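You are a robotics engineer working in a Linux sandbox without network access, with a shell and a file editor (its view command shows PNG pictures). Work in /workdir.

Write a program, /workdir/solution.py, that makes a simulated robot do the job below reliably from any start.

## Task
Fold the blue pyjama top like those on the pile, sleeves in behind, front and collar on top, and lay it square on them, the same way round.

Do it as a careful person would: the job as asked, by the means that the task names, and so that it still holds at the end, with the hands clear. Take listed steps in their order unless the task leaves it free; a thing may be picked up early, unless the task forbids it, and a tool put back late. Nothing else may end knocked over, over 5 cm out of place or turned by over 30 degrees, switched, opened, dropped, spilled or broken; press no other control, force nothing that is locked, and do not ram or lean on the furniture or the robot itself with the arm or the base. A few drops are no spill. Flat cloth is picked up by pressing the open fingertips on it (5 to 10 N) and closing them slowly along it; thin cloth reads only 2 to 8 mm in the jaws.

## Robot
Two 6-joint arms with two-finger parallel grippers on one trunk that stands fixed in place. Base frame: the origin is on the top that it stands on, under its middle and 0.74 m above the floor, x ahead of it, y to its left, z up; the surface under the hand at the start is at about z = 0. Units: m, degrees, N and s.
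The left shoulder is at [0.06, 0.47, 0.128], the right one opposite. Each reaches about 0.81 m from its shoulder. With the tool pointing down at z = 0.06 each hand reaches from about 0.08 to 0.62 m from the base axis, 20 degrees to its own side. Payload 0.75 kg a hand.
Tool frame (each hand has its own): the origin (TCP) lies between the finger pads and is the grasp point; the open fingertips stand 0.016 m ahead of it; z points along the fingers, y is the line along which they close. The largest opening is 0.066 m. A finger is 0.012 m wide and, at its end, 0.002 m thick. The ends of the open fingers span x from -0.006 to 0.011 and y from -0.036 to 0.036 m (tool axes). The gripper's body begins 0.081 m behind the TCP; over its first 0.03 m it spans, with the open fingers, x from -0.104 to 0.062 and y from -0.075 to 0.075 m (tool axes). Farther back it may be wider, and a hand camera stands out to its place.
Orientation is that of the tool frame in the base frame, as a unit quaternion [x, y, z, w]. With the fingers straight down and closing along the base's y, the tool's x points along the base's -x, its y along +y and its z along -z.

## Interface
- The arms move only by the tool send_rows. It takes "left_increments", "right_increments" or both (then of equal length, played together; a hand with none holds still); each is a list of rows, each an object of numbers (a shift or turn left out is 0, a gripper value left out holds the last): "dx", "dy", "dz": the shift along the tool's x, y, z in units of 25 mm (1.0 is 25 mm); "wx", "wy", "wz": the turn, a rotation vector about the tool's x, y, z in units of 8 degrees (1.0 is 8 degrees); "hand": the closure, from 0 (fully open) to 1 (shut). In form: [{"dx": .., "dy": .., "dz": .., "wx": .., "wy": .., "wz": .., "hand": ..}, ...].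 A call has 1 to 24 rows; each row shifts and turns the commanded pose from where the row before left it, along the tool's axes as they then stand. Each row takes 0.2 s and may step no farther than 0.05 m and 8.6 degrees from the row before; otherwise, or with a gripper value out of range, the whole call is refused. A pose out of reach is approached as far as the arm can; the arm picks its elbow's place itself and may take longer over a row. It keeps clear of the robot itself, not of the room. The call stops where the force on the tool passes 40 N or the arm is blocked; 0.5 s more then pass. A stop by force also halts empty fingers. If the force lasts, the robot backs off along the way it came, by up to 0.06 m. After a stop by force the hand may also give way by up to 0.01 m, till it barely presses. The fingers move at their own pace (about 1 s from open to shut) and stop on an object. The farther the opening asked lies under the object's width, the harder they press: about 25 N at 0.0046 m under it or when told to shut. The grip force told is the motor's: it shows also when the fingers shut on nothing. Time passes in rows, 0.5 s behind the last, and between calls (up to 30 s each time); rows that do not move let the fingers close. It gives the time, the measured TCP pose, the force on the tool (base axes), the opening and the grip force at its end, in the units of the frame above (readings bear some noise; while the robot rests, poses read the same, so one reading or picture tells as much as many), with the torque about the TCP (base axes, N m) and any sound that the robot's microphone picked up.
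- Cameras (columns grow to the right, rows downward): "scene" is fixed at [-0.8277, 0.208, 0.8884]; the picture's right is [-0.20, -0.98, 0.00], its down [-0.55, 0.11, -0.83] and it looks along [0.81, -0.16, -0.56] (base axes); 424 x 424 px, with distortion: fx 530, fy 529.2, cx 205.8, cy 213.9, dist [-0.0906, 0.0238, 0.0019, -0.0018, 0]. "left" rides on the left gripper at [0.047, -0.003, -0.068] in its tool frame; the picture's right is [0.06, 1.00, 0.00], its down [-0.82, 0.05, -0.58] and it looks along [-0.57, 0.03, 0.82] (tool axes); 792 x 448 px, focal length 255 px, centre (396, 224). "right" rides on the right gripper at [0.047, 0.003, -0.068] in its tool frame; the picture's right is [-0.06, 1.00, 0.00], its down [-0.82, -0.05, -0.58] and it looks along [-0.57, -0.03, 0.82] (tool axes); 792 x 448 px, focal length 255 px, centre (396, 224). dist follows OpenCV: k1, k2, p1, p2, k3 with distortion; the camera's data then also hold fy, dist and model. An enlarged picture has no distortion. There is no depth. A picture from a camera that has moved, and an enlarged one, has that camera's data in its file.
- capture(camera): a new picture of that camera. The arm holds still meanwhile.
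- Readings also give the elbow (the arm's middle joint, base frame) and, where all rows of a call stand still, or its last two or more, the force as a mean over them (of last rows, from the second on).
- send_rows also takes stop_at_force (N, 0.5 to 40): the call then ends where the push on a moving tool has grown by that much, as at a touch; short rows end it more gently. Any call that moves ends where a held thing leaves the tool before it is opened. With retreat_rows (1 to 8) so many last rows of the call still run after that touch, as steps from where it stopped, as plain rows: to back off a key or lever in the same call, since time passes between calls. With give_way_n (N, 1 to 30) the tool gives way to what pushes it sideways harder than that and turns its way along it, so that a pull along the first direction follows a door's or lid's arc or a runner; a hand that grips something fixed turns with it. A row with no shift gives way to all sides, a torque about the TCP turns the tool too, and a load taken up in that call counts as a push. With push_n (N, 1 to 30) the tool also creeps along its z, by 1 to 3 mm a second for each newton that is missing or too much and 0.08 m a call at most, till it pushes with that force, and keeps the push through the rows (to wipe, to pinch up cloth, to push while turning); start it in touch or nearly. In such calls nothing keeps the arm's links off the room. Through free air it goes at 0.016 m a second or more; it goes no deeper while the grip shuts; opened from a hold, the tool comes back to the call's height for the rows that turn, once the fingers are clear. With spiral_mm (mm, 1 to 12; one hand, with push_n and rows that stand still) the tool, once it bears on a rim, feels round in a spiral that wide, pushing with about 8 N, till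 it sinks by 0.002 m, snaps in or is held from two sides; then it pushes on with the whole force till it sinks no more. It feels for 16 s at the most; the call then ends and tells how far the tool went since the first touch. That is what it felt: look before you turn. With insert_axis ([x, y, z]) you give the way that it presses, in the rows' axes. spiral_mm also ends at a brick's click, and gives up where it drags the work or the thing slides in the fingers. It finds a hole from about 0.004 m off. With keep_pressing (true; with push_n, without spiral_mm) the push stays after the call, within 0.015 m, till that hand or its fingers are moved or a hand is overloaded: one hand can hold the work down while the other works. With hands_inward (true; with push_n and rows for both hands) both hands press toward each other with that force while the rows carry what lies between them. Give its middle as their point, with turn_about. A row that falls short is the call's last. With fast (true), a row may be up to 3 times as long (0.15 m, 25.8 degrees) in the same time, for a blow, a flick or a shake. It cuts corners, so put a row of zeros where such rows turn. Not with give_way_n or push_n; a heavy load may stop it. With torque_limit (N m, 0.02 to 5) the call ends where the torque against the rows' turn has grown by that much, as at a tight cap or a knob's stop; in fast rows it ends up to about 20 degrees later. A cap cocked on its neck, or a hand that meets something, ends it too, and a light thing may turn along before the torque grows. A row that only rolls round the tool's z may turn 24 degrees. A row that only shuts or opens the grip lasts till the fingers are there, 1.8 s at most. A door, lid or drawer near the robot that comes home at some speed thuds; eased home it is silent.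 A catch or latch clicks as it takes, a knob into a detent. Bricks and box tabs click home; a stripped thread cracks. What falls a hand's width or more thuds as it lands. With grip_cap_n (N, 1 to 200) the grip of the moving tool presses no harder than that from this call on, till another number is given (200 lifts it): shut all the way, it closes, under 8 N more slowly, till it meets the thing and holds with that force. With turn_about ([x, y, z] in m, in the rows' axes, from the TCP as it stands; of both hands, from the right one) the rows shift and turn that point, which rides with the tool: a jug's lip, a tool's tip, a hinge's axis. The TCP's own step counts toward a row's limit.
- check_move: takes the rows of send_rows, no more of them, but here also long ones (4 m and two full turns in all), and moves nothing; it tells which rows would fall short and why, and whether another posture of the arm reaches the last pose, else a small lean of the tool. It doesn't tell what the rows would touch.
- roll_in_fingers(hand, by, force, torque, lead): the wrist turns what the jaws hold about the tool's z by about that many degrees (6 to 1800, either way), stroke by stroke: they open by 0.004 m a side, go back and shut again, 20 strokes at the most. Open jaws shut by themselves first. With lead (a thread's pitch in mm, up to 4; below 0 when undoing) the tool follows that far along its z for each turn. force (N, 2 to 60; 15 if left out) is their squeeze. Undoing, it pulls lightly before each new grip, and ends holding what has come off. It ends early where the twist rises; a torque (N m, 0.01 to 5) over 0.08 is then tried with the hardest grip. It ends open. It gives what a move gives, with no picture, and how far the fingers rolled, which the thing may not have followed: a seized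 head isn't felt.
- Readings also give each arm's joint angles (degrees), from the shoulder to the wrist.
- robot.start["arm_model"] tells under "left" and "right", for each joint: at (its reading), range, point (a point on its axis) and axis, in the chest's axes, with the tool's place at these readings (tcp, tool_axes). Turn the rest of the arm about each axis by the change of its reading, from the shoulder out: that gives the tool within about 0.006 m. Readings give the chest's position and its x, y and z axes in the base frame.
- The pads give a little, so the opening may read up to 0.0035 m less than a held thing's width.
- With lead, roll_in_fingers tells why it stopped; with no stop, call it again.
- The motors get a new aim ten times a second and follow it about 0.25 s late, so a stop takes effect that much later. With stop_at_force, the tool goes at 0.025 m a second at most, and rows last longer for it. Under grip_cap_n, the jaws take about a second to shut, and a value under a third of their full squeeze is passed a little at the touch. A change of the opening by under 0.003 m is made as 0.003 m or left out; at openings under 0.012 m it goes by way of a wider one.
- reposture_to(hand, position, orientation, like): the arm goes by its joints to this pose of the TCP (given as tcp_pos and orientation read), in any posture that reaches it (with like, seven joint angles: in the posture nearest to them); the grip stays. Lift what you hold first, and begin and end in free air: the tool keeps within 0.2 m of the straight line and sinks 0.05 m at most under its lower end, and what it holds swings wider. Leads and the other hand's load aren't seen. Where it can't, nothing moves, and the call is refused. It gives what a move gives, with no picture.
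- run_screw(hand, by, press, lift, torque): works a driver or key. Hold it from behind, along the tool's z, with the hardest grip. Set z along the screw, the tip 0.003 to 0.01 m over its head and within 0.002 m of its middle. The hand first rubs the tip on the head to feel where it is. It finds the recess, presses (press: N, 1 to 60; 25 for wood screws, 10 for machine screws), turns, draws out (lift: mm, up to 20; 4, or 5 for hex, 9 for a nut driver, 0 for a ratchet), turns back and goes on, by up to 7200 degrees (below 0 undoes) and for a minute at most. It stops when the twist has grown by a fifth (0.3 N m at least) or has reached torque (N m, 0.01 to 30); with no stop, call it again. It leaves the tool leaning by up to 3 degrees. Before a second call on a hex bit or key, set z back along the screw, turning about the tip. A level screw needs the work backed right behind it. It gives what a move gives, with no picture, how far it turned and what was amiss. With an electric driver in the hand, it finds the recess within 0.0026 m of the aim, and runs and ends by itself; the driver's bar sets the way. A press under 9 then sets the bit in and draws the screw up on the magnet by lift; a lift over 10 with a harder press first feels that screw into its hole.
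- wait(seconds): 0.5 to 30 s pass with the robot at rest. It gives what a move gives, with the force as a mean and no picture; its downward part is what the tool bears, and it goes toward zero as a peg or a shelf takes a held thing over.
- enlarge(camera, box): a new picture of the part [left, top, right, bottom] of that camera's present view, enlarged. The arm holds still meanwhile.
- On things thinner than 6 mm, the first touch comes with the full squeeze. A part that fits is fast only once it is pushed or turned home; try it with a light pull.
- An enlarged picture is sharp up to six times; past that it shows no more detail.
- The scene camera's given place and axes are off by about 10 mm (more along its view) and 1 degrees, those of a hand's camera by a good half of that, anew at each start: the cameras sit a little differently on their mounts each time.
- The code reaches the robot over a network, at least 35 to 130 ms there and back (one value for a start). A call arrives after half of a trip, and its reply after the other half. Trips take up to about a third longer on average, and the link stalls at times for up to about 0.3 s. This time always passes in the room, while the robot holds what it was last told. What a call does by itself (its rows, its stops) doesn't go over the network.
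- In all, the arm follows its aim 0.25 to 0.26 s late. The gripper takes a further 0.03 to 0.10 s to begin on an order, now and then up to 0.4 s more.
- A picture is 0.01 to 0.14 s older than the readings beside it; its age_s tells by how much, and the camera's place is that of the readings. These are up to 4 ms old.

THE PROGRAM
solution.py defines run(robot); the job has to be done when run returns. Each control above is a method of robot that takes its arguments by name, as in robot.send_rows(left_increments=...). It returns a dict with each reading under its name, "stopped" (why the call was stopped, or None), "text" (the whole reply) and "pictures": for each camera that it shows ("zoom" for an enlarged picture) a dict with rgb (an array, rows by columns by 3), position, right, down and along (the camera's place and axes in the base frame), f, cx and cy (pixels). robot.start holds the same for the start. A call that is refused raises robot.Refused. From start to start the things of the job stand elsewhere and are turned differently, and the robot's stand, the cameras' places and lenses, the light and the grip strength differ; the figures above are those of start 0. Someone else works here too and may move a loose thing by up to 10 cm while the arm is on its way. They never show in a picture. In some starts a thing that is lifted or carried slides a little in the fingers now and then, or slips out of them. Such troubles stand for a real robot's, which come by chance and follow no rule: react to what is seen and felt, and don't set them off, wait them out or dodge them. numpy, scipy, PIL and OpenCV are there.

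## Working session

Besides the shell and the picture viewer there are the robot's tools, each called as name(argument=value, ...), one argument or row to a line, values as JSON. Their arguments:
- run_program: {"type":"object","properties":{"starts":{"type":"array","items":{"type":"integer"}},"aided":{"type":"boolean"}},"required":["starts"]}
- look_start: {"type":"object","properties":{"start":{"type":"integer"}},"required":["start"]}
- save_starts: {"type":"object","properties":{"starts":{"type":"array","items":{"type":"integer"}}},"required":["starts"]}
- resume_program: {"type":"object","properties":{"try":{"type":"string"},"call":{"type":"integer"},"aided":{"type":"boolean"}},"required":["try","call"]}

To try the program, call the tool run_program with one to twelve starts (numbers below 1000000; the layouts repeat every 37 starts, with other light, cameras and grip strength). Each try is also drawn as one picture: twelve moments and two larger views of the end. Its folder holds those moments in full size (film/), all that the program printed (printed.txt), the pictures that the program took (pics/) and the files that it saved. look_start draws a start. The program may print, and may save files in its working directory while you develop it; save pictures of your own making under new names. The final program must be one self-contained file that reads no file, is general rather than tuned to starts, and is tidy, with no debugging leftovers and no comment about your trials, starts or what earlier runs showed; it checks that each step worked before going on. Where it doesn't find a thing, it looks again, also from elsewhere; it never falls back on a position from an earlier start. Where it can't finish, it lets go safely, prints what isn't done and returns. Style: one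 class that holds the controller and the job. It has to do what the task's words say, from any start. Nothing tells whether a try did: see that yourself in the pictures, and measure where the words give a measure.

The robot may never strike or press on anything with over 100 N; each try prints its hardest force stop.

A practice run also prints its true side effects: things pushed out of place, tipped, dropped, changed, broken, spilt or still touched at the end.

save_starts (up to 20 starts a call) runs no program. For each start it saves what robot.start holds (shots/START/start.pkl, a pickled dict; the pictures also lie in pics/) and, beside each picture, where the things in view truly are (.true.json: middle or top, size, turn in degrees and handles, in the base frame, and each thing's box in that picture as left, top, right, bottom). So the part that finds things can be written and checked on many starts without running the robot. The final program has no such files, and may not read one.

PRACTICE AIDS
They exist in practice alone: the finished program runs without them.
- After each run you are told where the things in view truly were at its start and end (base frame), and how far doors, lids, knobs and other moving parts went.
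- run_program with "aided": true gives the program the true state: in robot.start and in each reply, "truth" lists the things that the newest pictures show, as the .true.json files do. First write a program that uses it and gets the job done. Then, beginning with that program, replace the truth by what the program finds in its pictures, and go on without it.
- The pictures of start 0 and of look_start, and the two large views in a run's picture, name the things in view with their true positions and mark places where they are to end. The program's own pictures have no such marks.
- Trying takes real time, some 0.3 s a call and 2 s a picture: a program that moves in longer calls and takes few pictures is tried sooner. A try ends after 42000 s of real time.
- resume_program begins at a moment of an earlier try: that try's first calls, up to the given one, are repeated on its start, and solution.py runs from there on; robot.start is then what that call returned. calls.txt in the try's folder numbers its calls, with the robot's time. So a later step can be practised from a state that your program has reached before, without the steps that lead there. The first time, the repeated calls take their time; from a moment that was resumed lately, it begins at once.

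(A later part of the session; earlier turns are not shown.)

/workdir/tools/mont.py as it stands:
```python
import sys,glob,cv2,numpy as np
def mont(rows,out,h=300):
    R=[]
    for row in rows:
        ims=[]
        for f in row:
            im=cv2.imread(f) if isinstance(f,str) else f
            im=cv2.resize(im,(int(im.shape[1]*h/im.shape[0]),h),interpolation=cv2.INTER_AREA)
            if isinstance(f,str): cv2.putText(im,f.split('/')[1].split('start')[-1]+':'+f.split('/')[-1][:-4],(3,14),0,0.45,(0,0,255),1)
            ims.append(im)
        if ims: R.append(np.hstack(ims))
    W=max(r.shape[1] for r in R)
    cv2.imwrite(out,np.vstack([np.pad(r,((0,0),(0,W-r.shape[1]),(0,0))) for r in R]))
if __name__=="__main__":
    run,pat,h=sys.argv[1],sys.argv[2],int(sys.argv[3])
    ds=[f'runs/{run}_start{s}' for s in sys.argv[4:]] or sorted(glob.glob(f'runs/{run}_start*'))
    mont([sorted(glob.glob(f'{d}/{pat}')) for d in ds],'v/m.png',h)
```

```bash
cd /workdir && cat src/c1_push.py && cat src/dev.py && for e in e26 e29 e30 e28; do echo "== $e"; cat src/$e.py; done; cat build.sh final.sh; cat queue.txt
```

```text
    # -------------------------------------------------------- sliding the pile

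    def viewpoint(self, hand, radius):
        """Poses from which a hand looks steeply down on the pile, with the other one out of its way."""
        place = at(self.pile, PILE_TOP)
        q = self.poses_that_show(hand, place, radius)
        if not len(q):
            return {hand: self.home(hand)}
        p, axes = forward(hand, q)
        slant = np.linalg.norm((p + axes @ self.seat[hand][0] - place)[:, :2], axis=1) / p[:, 2]
        best = np.argmin(slant + np.abs(q - inverse(hand, *self.aim(hand))).max(1) / 400)
        return {hand: (p[best], axes[best]), OTHER[hand]: self.aside(OTHER[hand])}

    def locate_pile(self, hand):
        """See where the pile now stands by its outline, from more than one side if need be."""
        for viewer, radius in ((hand, 0.14), (hand, 0.18), (OTHER[hand], 0.16)):
            self.settle_at(self.viewpoint(viewer, radius))
            rgb, shown = self.from_above(self.look(viewer), 0.045 if self.cloth.any() else 0.07)
            inside = pink_mask(np.moveaxis(rgb, -1, 0)) | green_mask(rgb) | (blue_mask(rgb) & ~self.cloth.any())
            found = fit_square(solid(inside & shown), shown & ~grown(self.cloth, 5), self.pile)
            if found is not None:
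                self.pile = found
                return
        raise RuntimeError("the pile is not in sight")

    def push_styles(self, tips):
        """For fingertip poses (x, y, heading), a bit for each of the PUSH_STYLES in which a hand can stand there."""
        corner, size, shape = np.array([-0.12, -0.7, 0.0]), np.array([0.02, 0.02, 15.0]), (33, 71, 24)
        if self.push_table is None:
            grid = np.moveaxis(np.indices(shape), 0, -1) * size + corner
            self.push_table = np.zeros(shape, np.uint8)
            for bit, (hand, style) in enumerate(PUSH_STYLES):
                fit = [reaches(hand, *pushing_pose(drawn_back(grid, back), style, z), 0.018)
                       for back, z in ((0.0, PUSH_LEVEL), PUSH_ABOVE)]
                self.push_table[fit[0] & fit[1]] |= 1 << bit
            self.push_table[[0, -1]] = self.push_table[:, [0, -1]] = 0
        x, y, turn = np.moveaxis(np.rint((tips - corner) / size).astype(int), -1, 0)
        return self.push_table[x.clip(0, shape[0] - 1), y.clip(0, shape[1] - 1), turn % shape[2]]

    def pile_room(self):
        """A function that tells how much room piles have from everything else and from the table's edge."""
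        taken = self.cloth | (np.linalg.norm(MAP, axis=2) < POST_FOOT[0]) | (np.abs(MAP[..., 0] - 0.24) > 0.31)
        for hand in SIDES:
            taken |= np.linalg.norm(MAP - SHOULDER[hand][:2], axis=2) < ARM_BASE[0] - 0.01
        distance = CELL * (ndimage.distance_transform_edt(~taken) - ndimage.distance_transform_edt(taken))
        rim = np.array([(a, b) for a in np.linspace(-1, 1, 5) for b in np.linspace(-1, 1, 5) if 1 in (abs(a), abs(b))])

        def room(piles):
            points = piles[..., None, :2] + HALF * rim @ rot(2, -piles[..., 2])[..., :2, :2]
            return np.minimum(on_map(distance, points).min(-1), self.edge - 0.07 - piles[..., 0])
        return room

    def push_options(self, goal):
        """A function that tells where each of the PUSHES takes piles, and in which styles it can be made, if any."""
        room, off_cloth = self.pile_room(), ~grown(self.cloth, 22)

        def options(piles):
            ends, tips = pushed(piles[..., None, None, None, :], *PUSHES)
            tips[..., 0, :] = drawn_back(tips[..., 0, :], PUSH_RUN_UP)
            styles = np.bitwise_and.accumulate(self.push_styles(tips) * on_map(off_cloth, tips), axis=-1)
            margin = np.minimum(np.minimum(room(piles), room(goal)) - 0.003, 0.022)[..., None, None, None]
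            styles[styles > 0] *= room(ends[styles > 0]) > np.broadcast_to(margin, styles.shape)[styles > 0]
            return ends, np.bitwise_and.accumulate(styles, axis=-1) * (PUSHES[2] > 0.02)
        return options

    def push_planner(self, goal):
        """A function that gives a pile's best push toward the goal (side, curve, length, styles), or None.

        Each pose is given the cost of what is left to do from there, allowing for pushes that stray.
        """
        options, effort = self.push_options(goal), 1 + 2 * PUSHES[2]
        size, shape = np.array([0.02, 0.02, 7.5]), np.array([22, 32, 41])
        middle = np.array([0.25, 0.28 * self.side, goal[2]])

        def place(piles):
            return np.moveaxis(at(piles - middle, wrap(piles[..., 2] - goal[2])) / size + (shape - 1) / 2, -1, 0)

        def leaving(piles):
            return np.minimum((pose_miss(piles, goal) / 0.015) ** 3, 40)

        poses = middle + size * (np.moveaxis(np.indices(shape), 0, -1) - (shape - 1) / 2)
        links = [np.where(styles, np.ravel_multi_index(np.rint(place(ends)).astype(int), shape, "clip"), -1)
                 for ends, styles in map(options, poses)]
        costs, cramped = np.full(shape, np.inf), 3.0 * (self.pile_room()(poses) < 0.012)
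        for _ in range(14):
            pushing = [(effort + np.append(costs, np.inf)[link]).min((-1, -2, -3)) for link in links]
            costs = ndimage.gaussian_filter(np.minimum(leaving(poses), cramped + pushing), 0.55)

        def plan(pile):
            ends, styles = options(pile)
            ahead = ndimage.map_coordinates(costs, place(ends), order=1, mode="nearest")
            cost = np.where(styles, effort + np.minimum(ahead, leaving(ends) + 1), np.inf)
            best = np.unravel_index(cost.argmin(), cost.shape)
            return (*(part[best] for part in PUSHES), styles[best]) if cost[best] < leaving(pile) else None
        return plan

    def push(self, side, curve, length, styles, veer):
        """Slide the pile along an arc with the open fingertips, turned against its veer. Gives the hand that did it."""
        tips = pushed(self.pile, side, curve, np.linspace(0, length + PUSH_GIVE[0], 2 + int(length / 0.02)))[1]
        tips[1:, 2] += curve * PUSH_GIVE[1] - veer
        low = [drawn_back(tips[0], PUSH_RUN_UP), *tips, drawn_back(tips[-1], PUSH_RUN_UP)]
        way = np.array([drawn_back(low[0], PUSH_ABOVE[0]), *low, drawn_back(low[-1], PUSH_ABOVE[0])])
        levels = np.r_[PUSH_ABOVE[1], np.full(len(low), PUSH_LEVEL), PUSH_ABOVE[1]]
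        offers = []
        for bit, (hand, style) in enumerate(PUSH_STYLES):
            if int(styles) >> bit & 1:
                p, axes = pushing_pose(way, style, levels)
                reach = np.linalg.norm(p - SHOULDER[hand], axis=1).max()
                offers.append((10 * (~reaches(hand, p, axes, 0.008)).sum() + reach + 0.08 * (bit // 2), hand, p, axes))
        _, hand, p, axes = min(offers, key=lambda offer: offer[0])
        poses = [{hand: self.nearest(hand, *pose)} for pose in zip(p, axes)]
        self.travel({**poses[0], OTHER[hand]: self.aside(OTHER[hand])}, 0.0)
        self.move(poses[1], step=0.03)
        self.move(*poses[2:-1], step=0.02)
        self.move(poses[-1])
        self.pile = pushed(self.pile, side, curve, length)[0]
        return hand

    def slide_pile(self, goal):
        """Push the pile to a pose, looking at it after every push. Tells whether it got there."""
        plan, veers = self.push_planner(goal), np.zeros(4)
        for near_enough in np.linspace(0.016, 0.036, 14):
            push = plan(self.pile)
            if push is None or pose_miss(self.pile, goal) < near_enough:
                break
            side = push[0]
            hand, expected = self.push(*push, veers[side]), self.pile
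            self.locate_pile(hand)
            veers[side] = np.clip(veers[side] + 0.7 * wrap(self.pile[2] - expected[2]), -10, 10)
        return pose_miss(self.pile, goal) < 0.04

GiveUp = RuntimeError

import time, pickle, traceback
np.set_printoptions(precision=3, suppress=True, linewidth=220)
_print = print
LOG = None
def print(*a, **k):
    global LOG
    if __name__ == "sol":
        return _print(*a, **k)
    LOG = LOG or open("log.txt", "w")
    _print(*a, **k, file=LOG); LOG.flush()
KNOWN = ("t:", "left_", "right_", "chest", "left joints", "right joints")
class Spy:
    def __init__(s, robot):
        s.r = robot; s.start = robot.start; s.Refused = robot.Refused; s.n = 0; s.T = {}; s.t0 = time.time(); s.t = 0; s.note(robot.start)
    def note(s, out):
        for t in out.get("truth") or []: s.T[t["name"].replace("folded ", "").split()[0]] = t
    def __getattr__(s, name):
        def call(**kw):
            out = getattr(s.r, name)(**kw); s.n += 1
            s.t = out.get("t", s.t); s.note(out)
            extra = [l for l in out["text"].split("\n") if not l.startswith(KNOWN) and l != "taken" and not l.startswith("stops so far")]
            if extra and name not in ("check_move", "enlarge"): print(f"   #{s.n} {name} {[k for k in kw if 'incr' not in k]}:", " | ".join(extra)[:400])
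            return out
        return call
class DevFolder(Folder):
    tag = "top"
    def __init__(s, robot):
        s.resumed = robot.start["t"] > 1
        if not s.resumed:
            return super().__init__(Spy(robot))
        import glob
        s.robot, s.state, s.push_table = Spy(robot), robot.start, None
        fs = sorted(glob.glob(f"/workdir/runs/{globals().get('FROM', '*')}_start{s.number()}/k*.pkl"), key=lambda f: f.split("/k")[-1])
        f = [f for f in fs if robot.start["t"] - float(f.split("_")[-1][:-4]) > -0.1][-1]; print("resumed", f); s.later = fs[fs.index(f) + 1:]
        k = pickle.load(open(f, "rb")); s.__dict__.update(k); s.robot.n = k["n"]; s.robot.T = {**k.get("T", {}), **s.robot.T}; s.state = robot.start if "left_tcp_pos" in robot.start else k["state"]
        s.brightest = {h: v.astype("f4") / 100 for h, v in s.brightest.items()}; s.mosaic = s.mosaic.astype("f4") / 180
    def blue(s): return s.robot.T.get("blue")
    def true_pile(s, name="pink"):
        t = s.robot.T.get(name); return np.r_[t["centre"][:2], t["yaw"]] if t else np.zeros(3)
    def show(s, tag):
        print(f"[{tag}] #{s.robot.n} t={s.robot.t} wall={time.time()-s.robot.t0:.0f}", *[f"| {h[0]} {s.pose(h)[0]} e{((s.pose(h)[0]-s.aim(h)[0])*1000).round()} F{s.state[h+'_force']} g{s.gap(h)*1000:.1f}" for h in SIDES])
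    def tell(s):
        b = s.blue()
        if b: print("      truth", b["own_corners"], b["neck"], b["top_z"], b["corners"])
    def scene(s, tag, c=(0.3, 0, 0.1), rad=0.45):
        if not hasattr(s.robot, "cam") or not isinstance(s.robot.cam, dict):
            s.robot.cam = (s.robot.start.get("pictures") or {}).get("scene") or s.robot.capture(camera="scene")["pictures"]["scene"]
        p = s.robot.cam
        v = np.array(c) - p["position"]; z = v @ p["along"]
        u, w = p["cx"] + p["f"] * (v @ p["right"]) / z, p["cy"] + p["f"] * (v @ p["down"]) / z; r = min(p["f"] * rad / z, 212)
        u, w = np.clip([u, w], r, 424 - r)
        im = s.robot.enlarge(camera="scene", box=[int(b) for b in (u - r, w - r, u + r, w + r)])["pictures"]["zoom"]["rgb"]
        s.save(tag, im); s.show(tag); s.tell()
    def number(s):
        import os
        return int(os.getcwd().split("start")[-1]) if "start" in os.getcwd() else s.fake_number
    def sketch(s, tag, mosaic, marks=(), mask=None):
        im = np.ascontiguousarray(np.clip(mosaic * 220, 0, 255).astype(np.uint8))
        cv2.imwrite(f"m{s.robot.n:03d}_{tag}.png", np.clip(mosaic * 180, 0, 255).astype(np.uint8)[..., ::-1])
        if mask is not None: cv2.drawContours(im, cv2.findContours(mask.astype("u1"), 0, 1)[0], -1, (255, 140, 0), 1)
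        b = s.blue(); pt = lambda p: tuple(int(round(c)) for c in to_cell(np.array(p)))
        for k, p in enumerate(b["own_corners"] + [b["neck"]] if b else []): cv2.circle(im, pt(p), 2, (255, 0, 0) if k < 2 else (255, 255, 0), -1)
        for p in marks: cv2.circle(im, pt(p), 3, (0, 255, 0), 1)
        im[::50, ::50] = 0
        s.save(tag, im.transpose(1, 0, 2)[::-1, ::-1][30:390, 50:650])
    def survey(s, centre):
        super().survey(np.array(centre[:2], float)); s.sketch(s.tag, s.mosaic, mask=s.cloth); s.show(s.tag); s.tell(); s.keep()
    def calibrate(s):
        super().calibrate(); s.show("cal"); print("misses", s.fit_errors().round(2), "pile", s.pile, "true", s.true_pile(), "home", s.pile_home, [len(a) for a in s.sights])
    def find_top(s):
        s.tag = "heap"; super().find_top()
    def spread(s, toward, y):
        super().spread(toward, y); s.tag = "L"; globals().pop("STOP", 0)
    def align(s, top):
        super().align(top); s.tag = "A"
    def pull(s):
        v = super().pull(); s.robot.pulls = (s.robot.__dict__.get("pulls") or []) + [round(v, 1)]; return v
    def even_up(s, toward, leeway):
        if globals().pop("AGAIN", 0): s.see_top(toward); return None
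        return super().even_up(toward, leeway)
    def see_top(s, toward):
        top = super().see_top(toward); print("TOP", {k: np.round(v, 3).tolist() for k, v in top.items()} if top else None); return top
    def spot_pile(s):
        super().spot_pile(); print("spot", s.pile, s.true_pile())
    def slide_pile(s, goal):
        r = super().slide_pile(goal); print("SLID", r, "goal", goal, "seen", s.pile, "true", s.true_pile()); return r
    def fold_onto_pile(s, top):
        r = super().fold_onto_pile(top); print("FOLD", r)
        if r: s.tag = "folded"; s.keep(); s.finish()
        return r
    def outline(s):
        c = super().outline(); s.show("outline"); s.keep()
        im = s.rectified(s.last_view, 0.062, s.pile)
        m = np.zeros((170, 170), "u1"); ij = np.rint(c / 0.002 * [1, -1] + 85).astype(int).clip(0, 169); m[ij[:, 1], ij[:, 0]] = 1
        cv2.drawContours(im, [2 * k for k in cv2.findContours(closed(m, 1).astype("u1"), 0, 1)[0]], -1, (255, 255, 0), 1); s.save("out", im)
        if len(c): print("   sides", [tuple(int(round(1000 * v)) for v in side_profile(c, k)) for k in range(4)], "pile", s.true_pile(), "seen", s.pile)
        return c
    def look(s, hand, box=None):
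        v = super().look(hand, box); s.robot.view = v; return v
    last_view = property(lambda s: s.robot.view)
    def tuck(s, *a):
        print("TUCK", np.array(a)); super().tuck(*a); s.show("tucked")
    def feel_along(s, hand, way, axes):
        move = s.move; L = []
        def logged(*a, **k):
            r = move(*a, **k); p, R = s.pose(hand); t = p + TIP * R[:, 2]; L.append((*s.inpile([t])[0], round(1000 * (p[2] - touching(p[:2], R)[0][2])))); return r
        s.move = logged; super().feel_along(hand, way, axes); del s.move; print("      tips", L, "lean", np.degrees(np.arccos(-axes[2, 2])).round())
    def push(s, *plan):
        h = super().push(*plan); print("push", np.array(plan), h, "expect", s.pile); return h
    def locate_pile(s, hand):
        super().locate_pile(hand); print(f"   t={s.robot.t} seen", s.pile, "pink", s.true_pile(), "green", s.true_pile("green"))
    def play(s, paths, grip=None, **options):
        P = {h: [np.array(a) for a in zip(s.aim(h), *paths.get(h, []))] for h in SIDES}
        sep = separation(P["left"], P["right"]).min(); cl = min(clearance(h, *P[h]).min() for h in paths)
        if not (sep > 0.008 and cl > 0.002): print(f"   !! #{s.robot.n + 1} separation {sep:.3f} clearance {cl:.3f}")
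        return super().play(paths, grip, **options)
    def keep(s):
        k = {a: b for a, b in s.__dict__.items() if a not in ("robot", "push_table", "resumed", "later") and not callable(b)}
        k.update(brightest={h: (s.brightest[h] * 100).clip(0, 255).astype("u1") for h in SIDES}, mosaic=(s.mosaic * 180).clip(0, 255).astype("u1"), n=s.robot.n, T=s.robot.T, state={a: b for a, b in s.state.items() if a != "pictures"})
        pickle.dump(k, open(f"k{s.robot.n:03d}_{s.robot.t:.1f}.pkl", "wb"))
    def save(s, tag, im):
        cv2.imwrite(f"s{s.robot.n:03d}_{tag}.jpg", np.ascontiguousarray(im[..., ::-1]))
def run(robot):
    f = DevFolder(robot)
    try:
        experiment(f)
    except Exception:
        print(traceback.format_exc()); _print(traceback.format_exc()[-300:])
def _stretch(s, y):
    s.robot.pulls = []; r = Folder.stretch(s, y); print(f"PULLS {r:.3f}", *s.robot.pulls); s.scene("hung", (0.32, y, 0.25), 0.42); return r
def _pinch(s, *a, **k):
    r = Folder.pinch(s, *a, **k); s.show(f"pinch {r}"); return r
def _press(s, hands, closure, force):
    Folder.press(s, hands, closure, force); print(f"      press #{s.robot.n}", round((1 - closure[0]) * 66), {h: round(s.gap(h) * 1000, 1) for h in hands})
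def _inpile(s, pts):
    p = s.true_pile(); return ((np.array(pts)[:, :2] - p[:2]) @ rot(2, p[2])[:2, :2] * 1000).round().astype(int).tolist()
def _both(s, tag):
    s.scene(tag, at(s.pile, {"z0": 0.38, "z1": 0.28}.get(tag, 0.13)), {"z0": 0.26, "z1": 0.24}.get(tag, 0.2)); b = s.blue()
    print("      in pile: hands", s.inpile([s.pose(h)[0] for h in SIDES]), "cuffs/shoulders/neck", s.inpile(b["own_corners"] + [b["neck"]]), "z", [round(1000 * c[2]) for c in b["own_corners"] + [b["neck"]]])
def _lay(s, rise, hang, *pleats):
    if not (s.carry(rise, 0.04) and s.carry(hang, 0.02)): return False
    s.state = s.robot.wait(seconds=1.0); s.both("z0")
    for k, part in enumerate(pleats):
        if not s.carry(part, 0.022): s.show("lost"); return False
        s.both(f"z{k + 1}")
    return True
def _zoom(s, h, rad=0.15):
    v = s.look(h); px = project(v, at(s.pile[:2] + rad * 1.1 * direction(np.arange(0, 360, 30)), 0.06))[0]
    return s.look(h, s.box_around(px, 0))
def _finish(s, sides=True):
    h = SIDES[s.side < 0]
    s.settle_at({h: s.overhead(h, at(s.pile, 0.07), 0.42), OTHER[h]: s.aside(OTHER[h])}); v = s.zoom(h); ims = [s.rectified(v)]; views = [v]
    for h, k in ((h, -1), (OTHER[h], 1)) if sides else ():
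        d = direction(s.pile[2] + 90) * k
        try: pose = s.nearest(h, at(s.pile[:2] + 0.25 * d, 0.085), tool(heading(-d), 10))
        except GiveUp: continue
        s.settle_at({h: s.nearest(h, pose[0] + 0.12 * UP, pose[1]), OTHER[h]: s.aside(OTHER[h])}); s.move({h: pose}); v = s.look(h)
        px = project(v, np.vstack([at(s.pile[:2] + 0.16 * direction(s.pile[2] + np.arange(45, 360, 90)), z) for z in (0.02, 0.1)]))[0]
        v = s.look(h, s.box_around(px, 0)); views.append(v); s.move(s.lifted([h], 0.12))
        g = np.stack(np.meshgrid(np.arange(-260, 260), -np.arange(-170, 170)), -1) * 0.00058; c = at(s.pile[:2], 0.055); fw = unit(c - v["origin"]); rt = unit(np.cross(fw, UP))
        px = project(v, c + g[..., :1] * rt + g[..., 1:] * np.cross(rt, fw))[0].astype("f4")
        ims.append((cv2.remap(v["rgb"].astype("f4") / v["white"], px, None, cv2.INTER_LINEAR) * 220).clip(0, 255).astype("u1"))
    s.save("end", np.hstack(ims)); pickle.dump((views, s.pile, s.true_pile(), s.blue()), open(f"v{s.robot.n:03d}.pkl", "wb")); s.travel({h: s.aside(h) for h in SIDES})
    b = s.blue()
    if b: print("RESULT corners", s.inpile(b["corners"]), "own", s.inpile(b["own_corners"] + [b["neck"]]), "centre", s.inpile([b["centre"]]), b["centre"][2], "top", b["top_z"], "open", b["lies_open"], "pile", s.true_pile(), s.true_pile("green"))
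def _rectified(s, v, z=0.07, p=None):
    p = s.true_pile() if p is None else p; g = np.stack(np.meshgrid(np.arange(-170, 170), -np.arange(-170, 170)), -1) * 0.001
    px = project(v, at(g @ rot(2, p[2])[:2, :2].T + s.pile[:2], z))[0].astype("f4")
    im = np.ascontiguousarray((cv2.remap(cv2.GaussianBlur(v["rgb"].astype("f4"), (0, 0), 0.7) / v["white"], px, None, cv2.INTER_LINEAR) * 220).clip(0, 255).astype("u1"))
    cv2.rectangle(im, (68, 68), (272, 272), (255, 0, 0), 1); return im
def _carrying(s, holds, before):
    try: r = Folder.carrying(s, holds, before)
    except GiveUp: print("!! carry", holds); raise
    def ang(h):
        z = rot(2, -holds[h][1]) @ r[h][1][:, 2]; return f"lean {np.degrees(np.arcsin(z[0])):3.0f}/{holds[h][2]:3.0f} cant {angle_of(-z[2], z[1]):3.0f}"
    print("      carry", *[f"{h[0]} {holds[h][0]} {ang(h)} q {inverse(h, *r[h]).round()}" for h in SIDES])
    return r
for _n in "stretch pinch press inpile both lay zoom finish rectified carrying".split(): setattr(DevFolder, _n, globals()["_" + _n])

def next_variant(variants):
    """The resume experiments take their variants in turn from a queue file."""
    import os
    f = "/workdir/queue.txt"; q = open(f).read().split(); open(f, "w").write(" ".join(q[1:]))
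    print("VARIANT", q[0]); open("variant.txt", "w").write(q[0]); return variants[q[0]]
def from_hang(f):
    """Replays the fold dry up to the hang, then goes on for real."""
    top = measure_top(f.cloth, f.mosaic, np.array([-f.side, 0.0])); f.pile = pickle.load(open(f.later[0], "rb"))["pile"]
    def dry(paths, grip=None, **o):
        for h, path in paths.items():
            for pose in path: f.row(h, inverse(h, *pose), None)
        return True
    f.play = dry; f.pinch = lambda *a, **k: True
    def lay(rise, hang, *pleats):
        f.move(*rise, step=0.04); f.move(*hang, step=0.02)
        del f.play, f.pinch; f.show("hang")
        for k, part in enumerate(pleats):
            f.move(*part, step=0.022)
            if k in globals().get("SHOTS", ()): f.both(f"z{k + 1}")
        return True
    f.lay = lay; f.fold_onto_pile(top)
== e26
V = dict(A0=dict(COLLAR=0.105), A1=dict(SWAY={1: 0.024}, TILT={1: 0.008}), A2=dict(SWAY={1: 0.024}, TILT={1: 0.008}, COLLAR=0.105),
         B0={}, B1=dict(SWAY={-1: 0.024}, TILT={-1: 0.02}, COLLAR=0.105))
PLAN = {740 + l: (v, o) for l, v, o in ((2, "A0", dict(STOP=0.34)), (1, "A1", dict(STOP=0.34, AGAIN=1)), (4, "A2", {}), (9, "A0", {}), (5, "A1", dict(STOP=0.34)),
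        (33, "A2", dict(STOP=0.34, AGAIN=1)), (15, "A2", {}), (10, "B0", {}), (18, "B1", dict(STOP=0.34, AGAIN=1)), (3, "B0", dict(STOP=0.34, AGAIN=1)), (6, "B1", {}), (16, "B0", dict(STOP=0.34)))}
def experiment(f):
    v, o = PLAN.get(f.number(), ("B0", {})); globals().update(V[v], **o); print(v, o); open("variant.txt", "w").write(v); f.tag = "heap"
    try:
        print("NEAT", f.fold())
    except GiveUp:
        print(traceback.format_exc()); f.let_go()
    print("BACK", f.put_pile_back()); f.finish(False)
== e29
FROM = "045"
def experiment(f):
    names = open("/workdir/queue.txt").read().split(); open("/workdir/queue.txt", "w").write(" ".join(names[1:]))
    V = eval("dict(" + names[0] + ")"); globals().update(V); print("VARIANT", V); open("variant.txt", "w").write(names[0])
    top = measure_top(f.cloth, f.mosaic, np.array([-f.side, 0.0])); f.spot_pile()
    f.finish = lambda: None
    if f.fold_onto_pile(top):
        f.cloth[:] = False; f.outline(); _finish(f)
== e30
FROM = "052"
def experiment(f):
    for attempt in range(3):
        if attempt: f.find_top()
        f.spread(-f.side, -f.side * (0.16 if attempt else 0.115)); f.see_top(-f.side)
== e28
END = [(0.037, 0.006, 0.11, 0.003, 0.002), (0.068, 0.005, 0.06, 0.0, 0.004), (0.075, 0.005, 0.042, 0.0, 0.004)]
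BACK = [(-0.108, 0.018, 0.195, 0.005, -0.018), (-0.03, 0.012, 0.168, 0.003, -0.007)]
PATHS = dict(
    cur=[HANG[1]] + sum(PLEATS, []),
    old=[(0.007, 0.06, 0.535, 0, 0), (0.017, 0.06, 0.5, 0.0, 0.0), (0.072, 0.06, 0.41, 0.0, 0.0), (0.01, 0.045, 0.32, 0.005, -0.005), (-0.05, 0.032, 0.27, 0.01, -0.01),
         (-0.142, 0.014, 0.207, 0.01, -0.02), (-0.108, 0.012, 0.195, 0.01, -0.016), (-0.03, 0.008, 0.168, 0.007, -0.006)] + END,
    exc=[(0.007, 0.055, 0.535, 0, 0), (0.017, 0.055, 0.5, 0, 0), (0.072, 0.045, 0.41, 0, 0), (0.04, 0.04, 0.365, 0, 0), (0.022, 0.08, 0.335, 0.005, -0.005), (0, 0.078, 0.3, 0.005, -0.007),
         (-0.028, 0.025, 0.28, 0.005, -0.01), (-0.05, 0.02, 0.262, 0.005, -0.01), (-0.142, 0.02, 0.207, 0.005, -0.022)] + BACK + END,
    neg=[(0.007, 0.06, 0.535, -0.012, 0), (0.017, 0.06, 0.5, -0.012, 0), (0.072, 0.07, 0.41, -0.012, 0), (0.02, 0.07, 0.33, -0.012, -0.005), (0, 0.065, 0.3, -0.012, -0.007),
         (-0.028, 0.015, 0.28, -0.012, -0.01), (-0.05, 0.008, 0.262, -0.01, -0.01), (-0.142, 0.02, 0.207, 0.0, -0.022)] + BACK + END,
    mid=[(0.007, 0.06, 0.535, 0, 0), (0.017, 0.06, 0.5, 0, 0), (0.072, 0.06, 0.41, 0, 0), (0.015, 0.065, 0.325, 0, -0.005), (-0.005, 0.06, 0.3, 0, -0.007),
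         (-0.05, 0.018, 0.268, 0, -0.01), (-0.142, 0.022, 0.207, 0.003, -0.022)] + BACK + END,
)
STARTS = [699, 671, 631, 651, 662, 675, 231, 223, 682, 684, 647, 669]
def experiment(f):
    k = STARTS.index(f.number()) if f.number() in STARTS else 0; names = list(PATHS); names = names[k % 5:] + names[:k % 5]
    globals()["FOLD_MARGIN"] = 0.011 if f.number() in (699, 675, 682, 669, 231, 647) else 0.018
    globals()["SMOOTH_LENGTH"] = 0.275
    LIFT = [(0.04, 0.02, 0.15, 0, 0), (0.0, 0.04, 0.3, 0, 0)]
    globals()["PLEATS"] = sum([[(LIFT if i else []) + PATHS[n][:1], PATHS[n][1:]] for i, n in enumerate(names)], [])
    print("VARIANTS", names, FOLD_MARGIN); f.tag = "heap"
    def lay(rise, hang, *parts):
        if not (f.carry(rise, 0.04) and f.carry(hang, 0.02)): return False
        for i, n in enumerate(names):
            if not f.carry(parts[2 * i], 0.04): return False
            f.state = f.robot.wait(seconds=1.0)
            if i in (0, 1): f.both("z0")
            if not f.carry(parts[2 * i + 1], 0.022): return False
            f.scene("p_" + n, at(f.pile, 0.06), 0.175); b = f.blue()
            print("LAID", n, f.inpile(b["corners"]), f.inpile(b["own_corners"] + [b["neck"]]), b["top_z"])
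        return True
    f.lay = lay; f.neaten = lambda: len(f.outline())
    try: f.fold()
    except GiveUp: print(traceback.format_exc()); f.let_go()
#!/bin/bash
# build.sh EXPERIMENT : development build
cd /workdir; cat src/a_head.py src/b_ctrl.py src/c[0-9]_*.py src/dev.py src/$1.py > solution.py; cp solution.py tools/sol.py; python3 -m py_compile solution.py && date
#!/bin/bash
# final.sh : the build without development aids
cd /workdir; cat src/a_head.py src/b_ctrl.py src/c[0-9]_*.py src/z_run.py > solution.py; python3 -m py_compile solution.py && date
```

```bash
cd /workdir; ls tools; ls runs | tail -40; cat tools/lg.sh tools/pk.py
```

```text
al.py
al2.py
cal.py
cal2.py
cal3.py
cal4.py
caldata.pkl
cf.py
devlib.py
dl.py
e1.py
e2.py
e3.py
edges.py
fake.py
fitbody.py
fp.py
kin.py
last.py
lg.sh
many.py
ml.py
mont.py
pd.py
pk.py
pre.py
pre2.py
replay.py
rerun.py
rv.py
rz.py
simpush.py
sol.py
t11.py
t12.py
t13.py
t6.py
t7.py
t8.py
t_tips.py
tab.py
tr.py
tv.py
views.py
047_start223
047_start231
047_start631
047_start647
047_start651
047_start662
047_start669
047_start671
047_start675
047_start682
047_start684
047_start699
048_start699
049_start699
050_start699
051_start704
051_start705
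051_start706
051_start707
051_start708
051_start709
051_start712
051_start713
051_start718
051_start719
051_start721
051_start736
052_start741
052_start742
052_start743
052_start744
052_start745
052_start746
052_start749
052_start750
052_start755
052_start756
052_start758
052_start773
053_start741
#!/bin/bash
# lg.sh RUN starts... : one short line per start
r=$1; shift
for s in "$@"; do echo -n "== $s: "; grep -E "^TOP|^PULLS|press #|^HEM|^NECK|^FOLD|^NEAT|^BACK|Error|^TUCK|   sides|^SLID|stretch False|\[lost" /workdir/runs/${r}_start$s/log.txt | sed -E "s/'axes': \[\[[^]]*\], \[[^]]*\]\], //; s/\| l .*//; s/ pile \[.*//; s/^SLID (True|False).*/SLID \1/; s/'(origin|length|star|left|right)': //g; s/ +/ /g; s/^(HEM|NECK) \[.* ([0-9.]+) [0-9.]+ ?\]/\1 \2/; s/ press //" | cut -c1-140 | tr '\n' ';' | cut -c1-${W:-1100}; echo; done
"""pk.py RUN tags height out starts... : tag or tag#k (k-th) or tag* (all)."""
import sys,glob; sys.path.insert(0,'/workdir/tools')
from mont import mont
import cv2
def pick(run,s,tags,crop=(90,510,30,330)):
    out=[]
    for t in tags:
        every=t.endswith('*'); t,_,k=t.rstrip('*').partition('#')
        fs=sorted(glob.glob(f'/workdir/runs/{run}_start{s}/s*_{t}.jpg'))
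        for f in (fs if every else fs[int(k or 0):][:1]):
            im=cv2.imread(f)
            if im.shape[1]==600: im=im[crop[2]:crop[3], crop[0]:crop[1]].copy()
            k=im.shape[0]/360
            cv2.putText(im,f"{s} {f.split('/')[-1][1:-4]}",(3,int(18*k)),0,0.6*k,(0,0,255),1+int(k>1.5))
            out.append((f,im))
    return [im for f,im in sorted(out,key=lambda a:a[0])]
def sheet(ims,out,h,W=1900):
    rows=[[]]; w=0
    for im in ims:
        if im is None: rows.append([]); w=0; continue
        iw=im.shape[1]*h/im.shape[0]
        if w+iw>W: rows.append([]); w=0
        rows[-1].append(im); w+=iw
    mont(rows,f'/workdir/v/{out}.png',h)
if __name__=="__main__":
    run,tags,h,out=sys.argv[1],sys.argv[2].split(','),int(sys.argv[3]),sys.argv[4]
    sheet(sum([pick(run,s,tags)+([None] if len(tags)>2 else []) for s in sys.argv[5:]],[]),out,h)
```

```bash
cd /workdir && python3 tools/pk.py 053 'heap*,hung*,L*' 330 a 741 && W=2000 tools/lg.sh 053 741; python3 tools/pk.py 052 'L*,A*,end#0' 300 b 755 746; W=700 tools/lg.sh 052 755 746;  W=500 tools/lg.sh 051 704 705 706 707 708 709 712 713 718 719 721 736
```

```text
== 741: #177 66 {6.5, 3.8};PULLS 0.366 2.9 2.9 6.2 5.4 7.1 6.5 6.3 7.6 8.0 9.1 13.1;TOP {[0.428, -0.182], 0.222, 0.071};#226 66 {3.5, 4.6};PULLS 0.366 2.7 -1.4 7.1 7.5 4.7 8.0 4.9 4.3 6.9 7.4 10.4;TOP {[0.397, -0.1], 0.24, 0.051};#274 66 {3.5, 6.5};PULLS 0.324 2.8 1.9 6.7 7.7 7.4 7.0 8.0 9.7;TOP None;

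== 755: SLID True;#165 66 {4.9, 3.2};PULLS 0.275 2.8 0.1 2.1 6.1;TOP {[0.324, -0.144], 0.172, 0.061};#199 66 {5.3, 3.2};PULLS 0.275 2.2 2.5 2.8 8.6;TOP None;#236 66 {6.6, 4.2};PULLS 0.275 6.7 1.8 3.1 7.2;TOP None;#273 66 {30.8, 32.5};PULLS 0.275 5.3 1.2 1.8 9.1;TOP None;#311 66 {2.8, 8.8};PULLS 0.275 1.4 4.4 2.0 7.8;TOP {[0.36, -0.203], 0.236, 0.059};#337 27 {3.5, 3.8};TOP {[0.317, -0.203], 0.196, 0.098};#360 45 {7.3, 4.6};FOLD True; sides [(50, 109, 99), (72, 101, 93), (-6, 106, 105), (50, 101, 93)];NEAT True;SLID True;BACK True;

== 746: SLID True;#158 66 {16.1, 13.8};PULLS 0.275 2.6 2.1 2.7 10.7;TOP {[0.226, 0.235], 0.23, 0.053};#185 27 {12.0, 13.8};#190 30 {5.1};TOP {[0.233, 0.227], 0.226, 0.063};#205 27 {4.1, 3.0};TOP {[0.235, 0.227], 0.228, 0.063};#220 27 {3.9, 3.9};TOP {[0.272, 0.228], 0.198, 0.094};#239 45 {6.2, 4.4};FOLD True; sides [(-52, 107, 98), (70, 111, 91), (-78, 94, 83), (78, 94, 88)];TUCK [1. 0.07 0.111 0.091 0.058]; sides [(-60, 107, 98), (68, 101, 90), (-78, 97, 83), (70, 94, 88)];NEAT True;SLID True;BACK True;

== 704: SLID True;#177 66 {4.8, 5.5};TOP {[0.402, -0.169], 0.23, 0.063};NECK 0.055;#199 31 {16.4, 14.5};TOP {[0.366, -0.168], 0.2, 0.093};#219 45 {6.1, 4.4};FOLD True; sides [(42, 103, 97), (66, 104, 98), (-30, 109, 105), (-10, 95, 90)];NEAT True;SLID True;BACK True;

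== 705: SLID True;#198 66 {6.2, 8.0};TOP {[0.33, -0.186], 0.21, 0.059};HEM 0.03;#220 31 {5.4, 6.0};TOP {[0.302, -0.191], 0.208, 0.061};NECK 0.035;#235 43 {6.4, 6.8};TOP {[0.26, -0.198], 0.168, 0.062};#258 66 {6.4, 5.2};TOP None;#288 66 {4.8, 6.2};TOP None; raise RuntimeError("the hands cannot reach there together");RuntimeError: the hands cannot reach there together;SLID True;BACK True;

== 706: SLID True;#179 66 {3.0, 4.5};TOP {[0.254, 0.171], 0.234, 0.06};NECK 0.062;#201 43 {4.5, 3.5};TOP {[0.32, 0.169], 0.168, 0.075};HEM 0.057;#216 31 {4.5, 1.9};TOP {[0.365, 0.146], 0.174, 0.075};#239 66 {14.2, 16.3};TOP None;#270 66 {2.9, 5.1};TOP {[0.38, 0.089], 0.15, 0.058};#300 66 {5.8, 0.0};#304 66 {7.0};TOP None;#334 66 {7.4, 8.3};TOP None;#364 66 {3.5, 0.0};#368 66 {0.0};TOP None;#390 66 {6.2, 5.8};TOP None; raise RuntimeError("the blue top does not come to lie flat");RuntimeError: the blue to

== 707: SLID True;#164 66 {16.5, 16.0};TOP {[0.37, -0.166], 0.232, 0.059};NECK 0.061;#187 43 {2.7, 4.0};TOP {[0.298, -0.165], 0.16, 0.061};HEM 0.048;#202 31 {1.8, 0.0};#206 31 {1.8};TOP None;#229 66 {16.5, 16.0};TOP None;#260 66 {48.5, 49.3};TOP {[0.268, -0.104], 0.192, 0.1};#288 45 {4.5, 4.5};FOLD True; sides [(-10, 115, 93), (-52, 121, 93), (38, 115, 101), (56, 93, 84)];TUCK [ 1. -0.052 0.121 0.093 0.058]; sides [(-10, 115, 93), (-46, 115, 98), (36, 115, 101), (50, 93, 84)];TUCK [ 0. -0.01 0.115 0.093

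== 708: SLID True;#184 66 {4.4, 3.3};TOP {[0.382, -0.171], 0.232, 0.062};NECK 0.058;#206 31 {3.3, 7.0};TOP {[0.346, -0.172], 0.2, 0.088};#225 45 {5.2, 7.8};FOLD True; sides [(32, 98, 92), (40, 104, 95), (-48, 112, 106), (-30, 123, 111)];NEAT True;SLID True;BACK True;

== 709: SLID True;#170 66 {15.4, 15.4};TOP None;#201 66 {32.3, 33.0};TOP None;#232 66 {3.2, 2.9};TOP None;#262 66 {16.0, 16.6};TOP {[0.292, 0.062], 0.222, 0.059};HEM 0.03;#285 31 {2.6, 1.3};TOP {[0.308, 0.064], 0.224, 0.064};NECK 0.048;#300 31 {4.5, 5.1};TOP {[0.34, 0.065], 0.198, 0.08};#320 45 {5.4, 5.1}; raise RuntimeError("a hand's way leaves its reach");RuntimeError: a hand's way leaves its reach;SLID True;BACK True;

== 712: SLID True;#184 66 {4.6, 3.9};TOP {[0.408, -0.172], 0.232, 0.063};NECK 0.057;#206 31 {5.1, 6.0};TOP {[0.37, -0.172], 0.2, 0.088};#225 45 {8.5, 7.6};FOLD True; sides [(44, 103, 98), (44, 106, 97), (-58, 106, 101), (-60, 115, 95)];TUCK [ 3. -0.06 0.115 0.095 0.058]; sides [(44, 103, 97), (44, 106, 96), (-56, 106, 101), (-16, 109, 94)];TUCK [ 3. -0.028 0.109 0.094 0.062]; sides [(48, 103, 97), (44, 106, 97), (-42, 106, 102), (-18, 106, 94)];NEAT True;SLID True;BACK True;

== 713: SLID True;#165 66 {5.1, 5.5};TOP {[0.262, 0.169], 0.236, 0.06};NECK 0.064;#187 43 {4.6, 4.6};TOP {[0.308, 0.178], 0.196, 0.09};#207 45 {4.4, 5.5};FOLD True; sides [(68, 100, 90), (56, 107, 95), (-72, 113, 91), (-44, 115, 97)];TUCK [ 3. -0.044 0.115 0.097 0.058]; sides [(62, 100, 91), (54, 107, 95), (-70, 112, 89), (-36, 113, 98)];TUCK [ 2. -0.07 0.112 0.089 0.058]; sides [(72, 101, 92), (54, 110, 95), (-70, 98, 89), (-36, 113, 98)];TUCK [ 3. -0.048 0.113 0.098 0.062]; sides [(70, 101, 91), (54, 

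== 718: SLID True;#165 66 {16.8, 16.2};TOP {[0.412, -0.165], 0.234, 0.062};NECK 0.06;#188 31 {5.6, 4.3};TOP {[0.37, -0.167], 0.198, 0.088};#212 45 {7.3, 4.3};FOLD True; sides [(10, 110, 105), (-54, 105, 100), (-16, 111, 108), (-46, 118, 104)];TUCK [ 3. -0.046 0.118 0.104 0.058]; sides [(8, 110, 105), (-58, 105, 99), (-20, 111, 108), (4, 114, 103)];NEAT True;SLID True;BACK True;

== 719: SLID True;#165 66 {16.1, 16.8};TOP {[0.272, 0.16], 0.232, 0.061};NECK 0.059;#188 31 {5.3, 2.4};TOP {[0.308, 0.163], 0.198, 0.091};#208 45 {4.1, 6.9};FOLD True; sides [(76, 114, 98), (46, 115, 93), (-76, 107, 84), (-12, 105, 91)];TUCK [1. 0.046 0.115 0.093 0.058]; sides [(76, 112, 98), (44, 107, 92), (-66, 107, 86), (-10, 105, 91)];TUCK [ 3. -0.01 0.105 0.091 0.058]; sides [(76, 112, 99), (44, 107, 93), (-66, 107, 86), (-48, 93, 89)];NEAT True;SLID True;BACK True;

== 721: SLID True;#186 66 {3.6, 6.2};TOP {[0.25, 0.18], 0.232, 0.061};NECK 0.059;#208 31 {4.8, 4.8};TOP {[0.29, 0.178], 0.196, 0.093};#228 45 {4.6, 6.5};FOLD True; sides [(62, 108, 95), (32, 113, 97), (-78, 106, 91), (-4, 107, 98)];NEAT True;SLID True;BACK True;

== 736: SLID True;#200 66 {16.2, 17.0};TOP {[0.354, -0.163], 0.232, 0.062};NECK 0.058;#223 43 {4.3, 3.5};TOP {[0.288, -0.16], 0.154, 0.062};HEM 0.044;#238 31 {15.4, 13.5};#243 31 {0.3};#247 33 {0.8};TOP {[0.292, -0.16], 0.156, 0.063};HEM 0.046;#261 31 {0.0, 1.6};#265 31 {1.4};TOP {[0.27, -0.162], 0.162, 0.064};HEM 0.018;#280 31 {0.3, 3.8};#284 31 {3.0};TOP {[0.258, -0.171], 0.162, 0.064};#307 66 {3.8, 6.2};TOP None;#337 66 {5.1, 5.1};TOP None;#367 66 {6.2, 5.7};TOP None;#397 66 {4.9, 5.4};TOP None;#427 
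```

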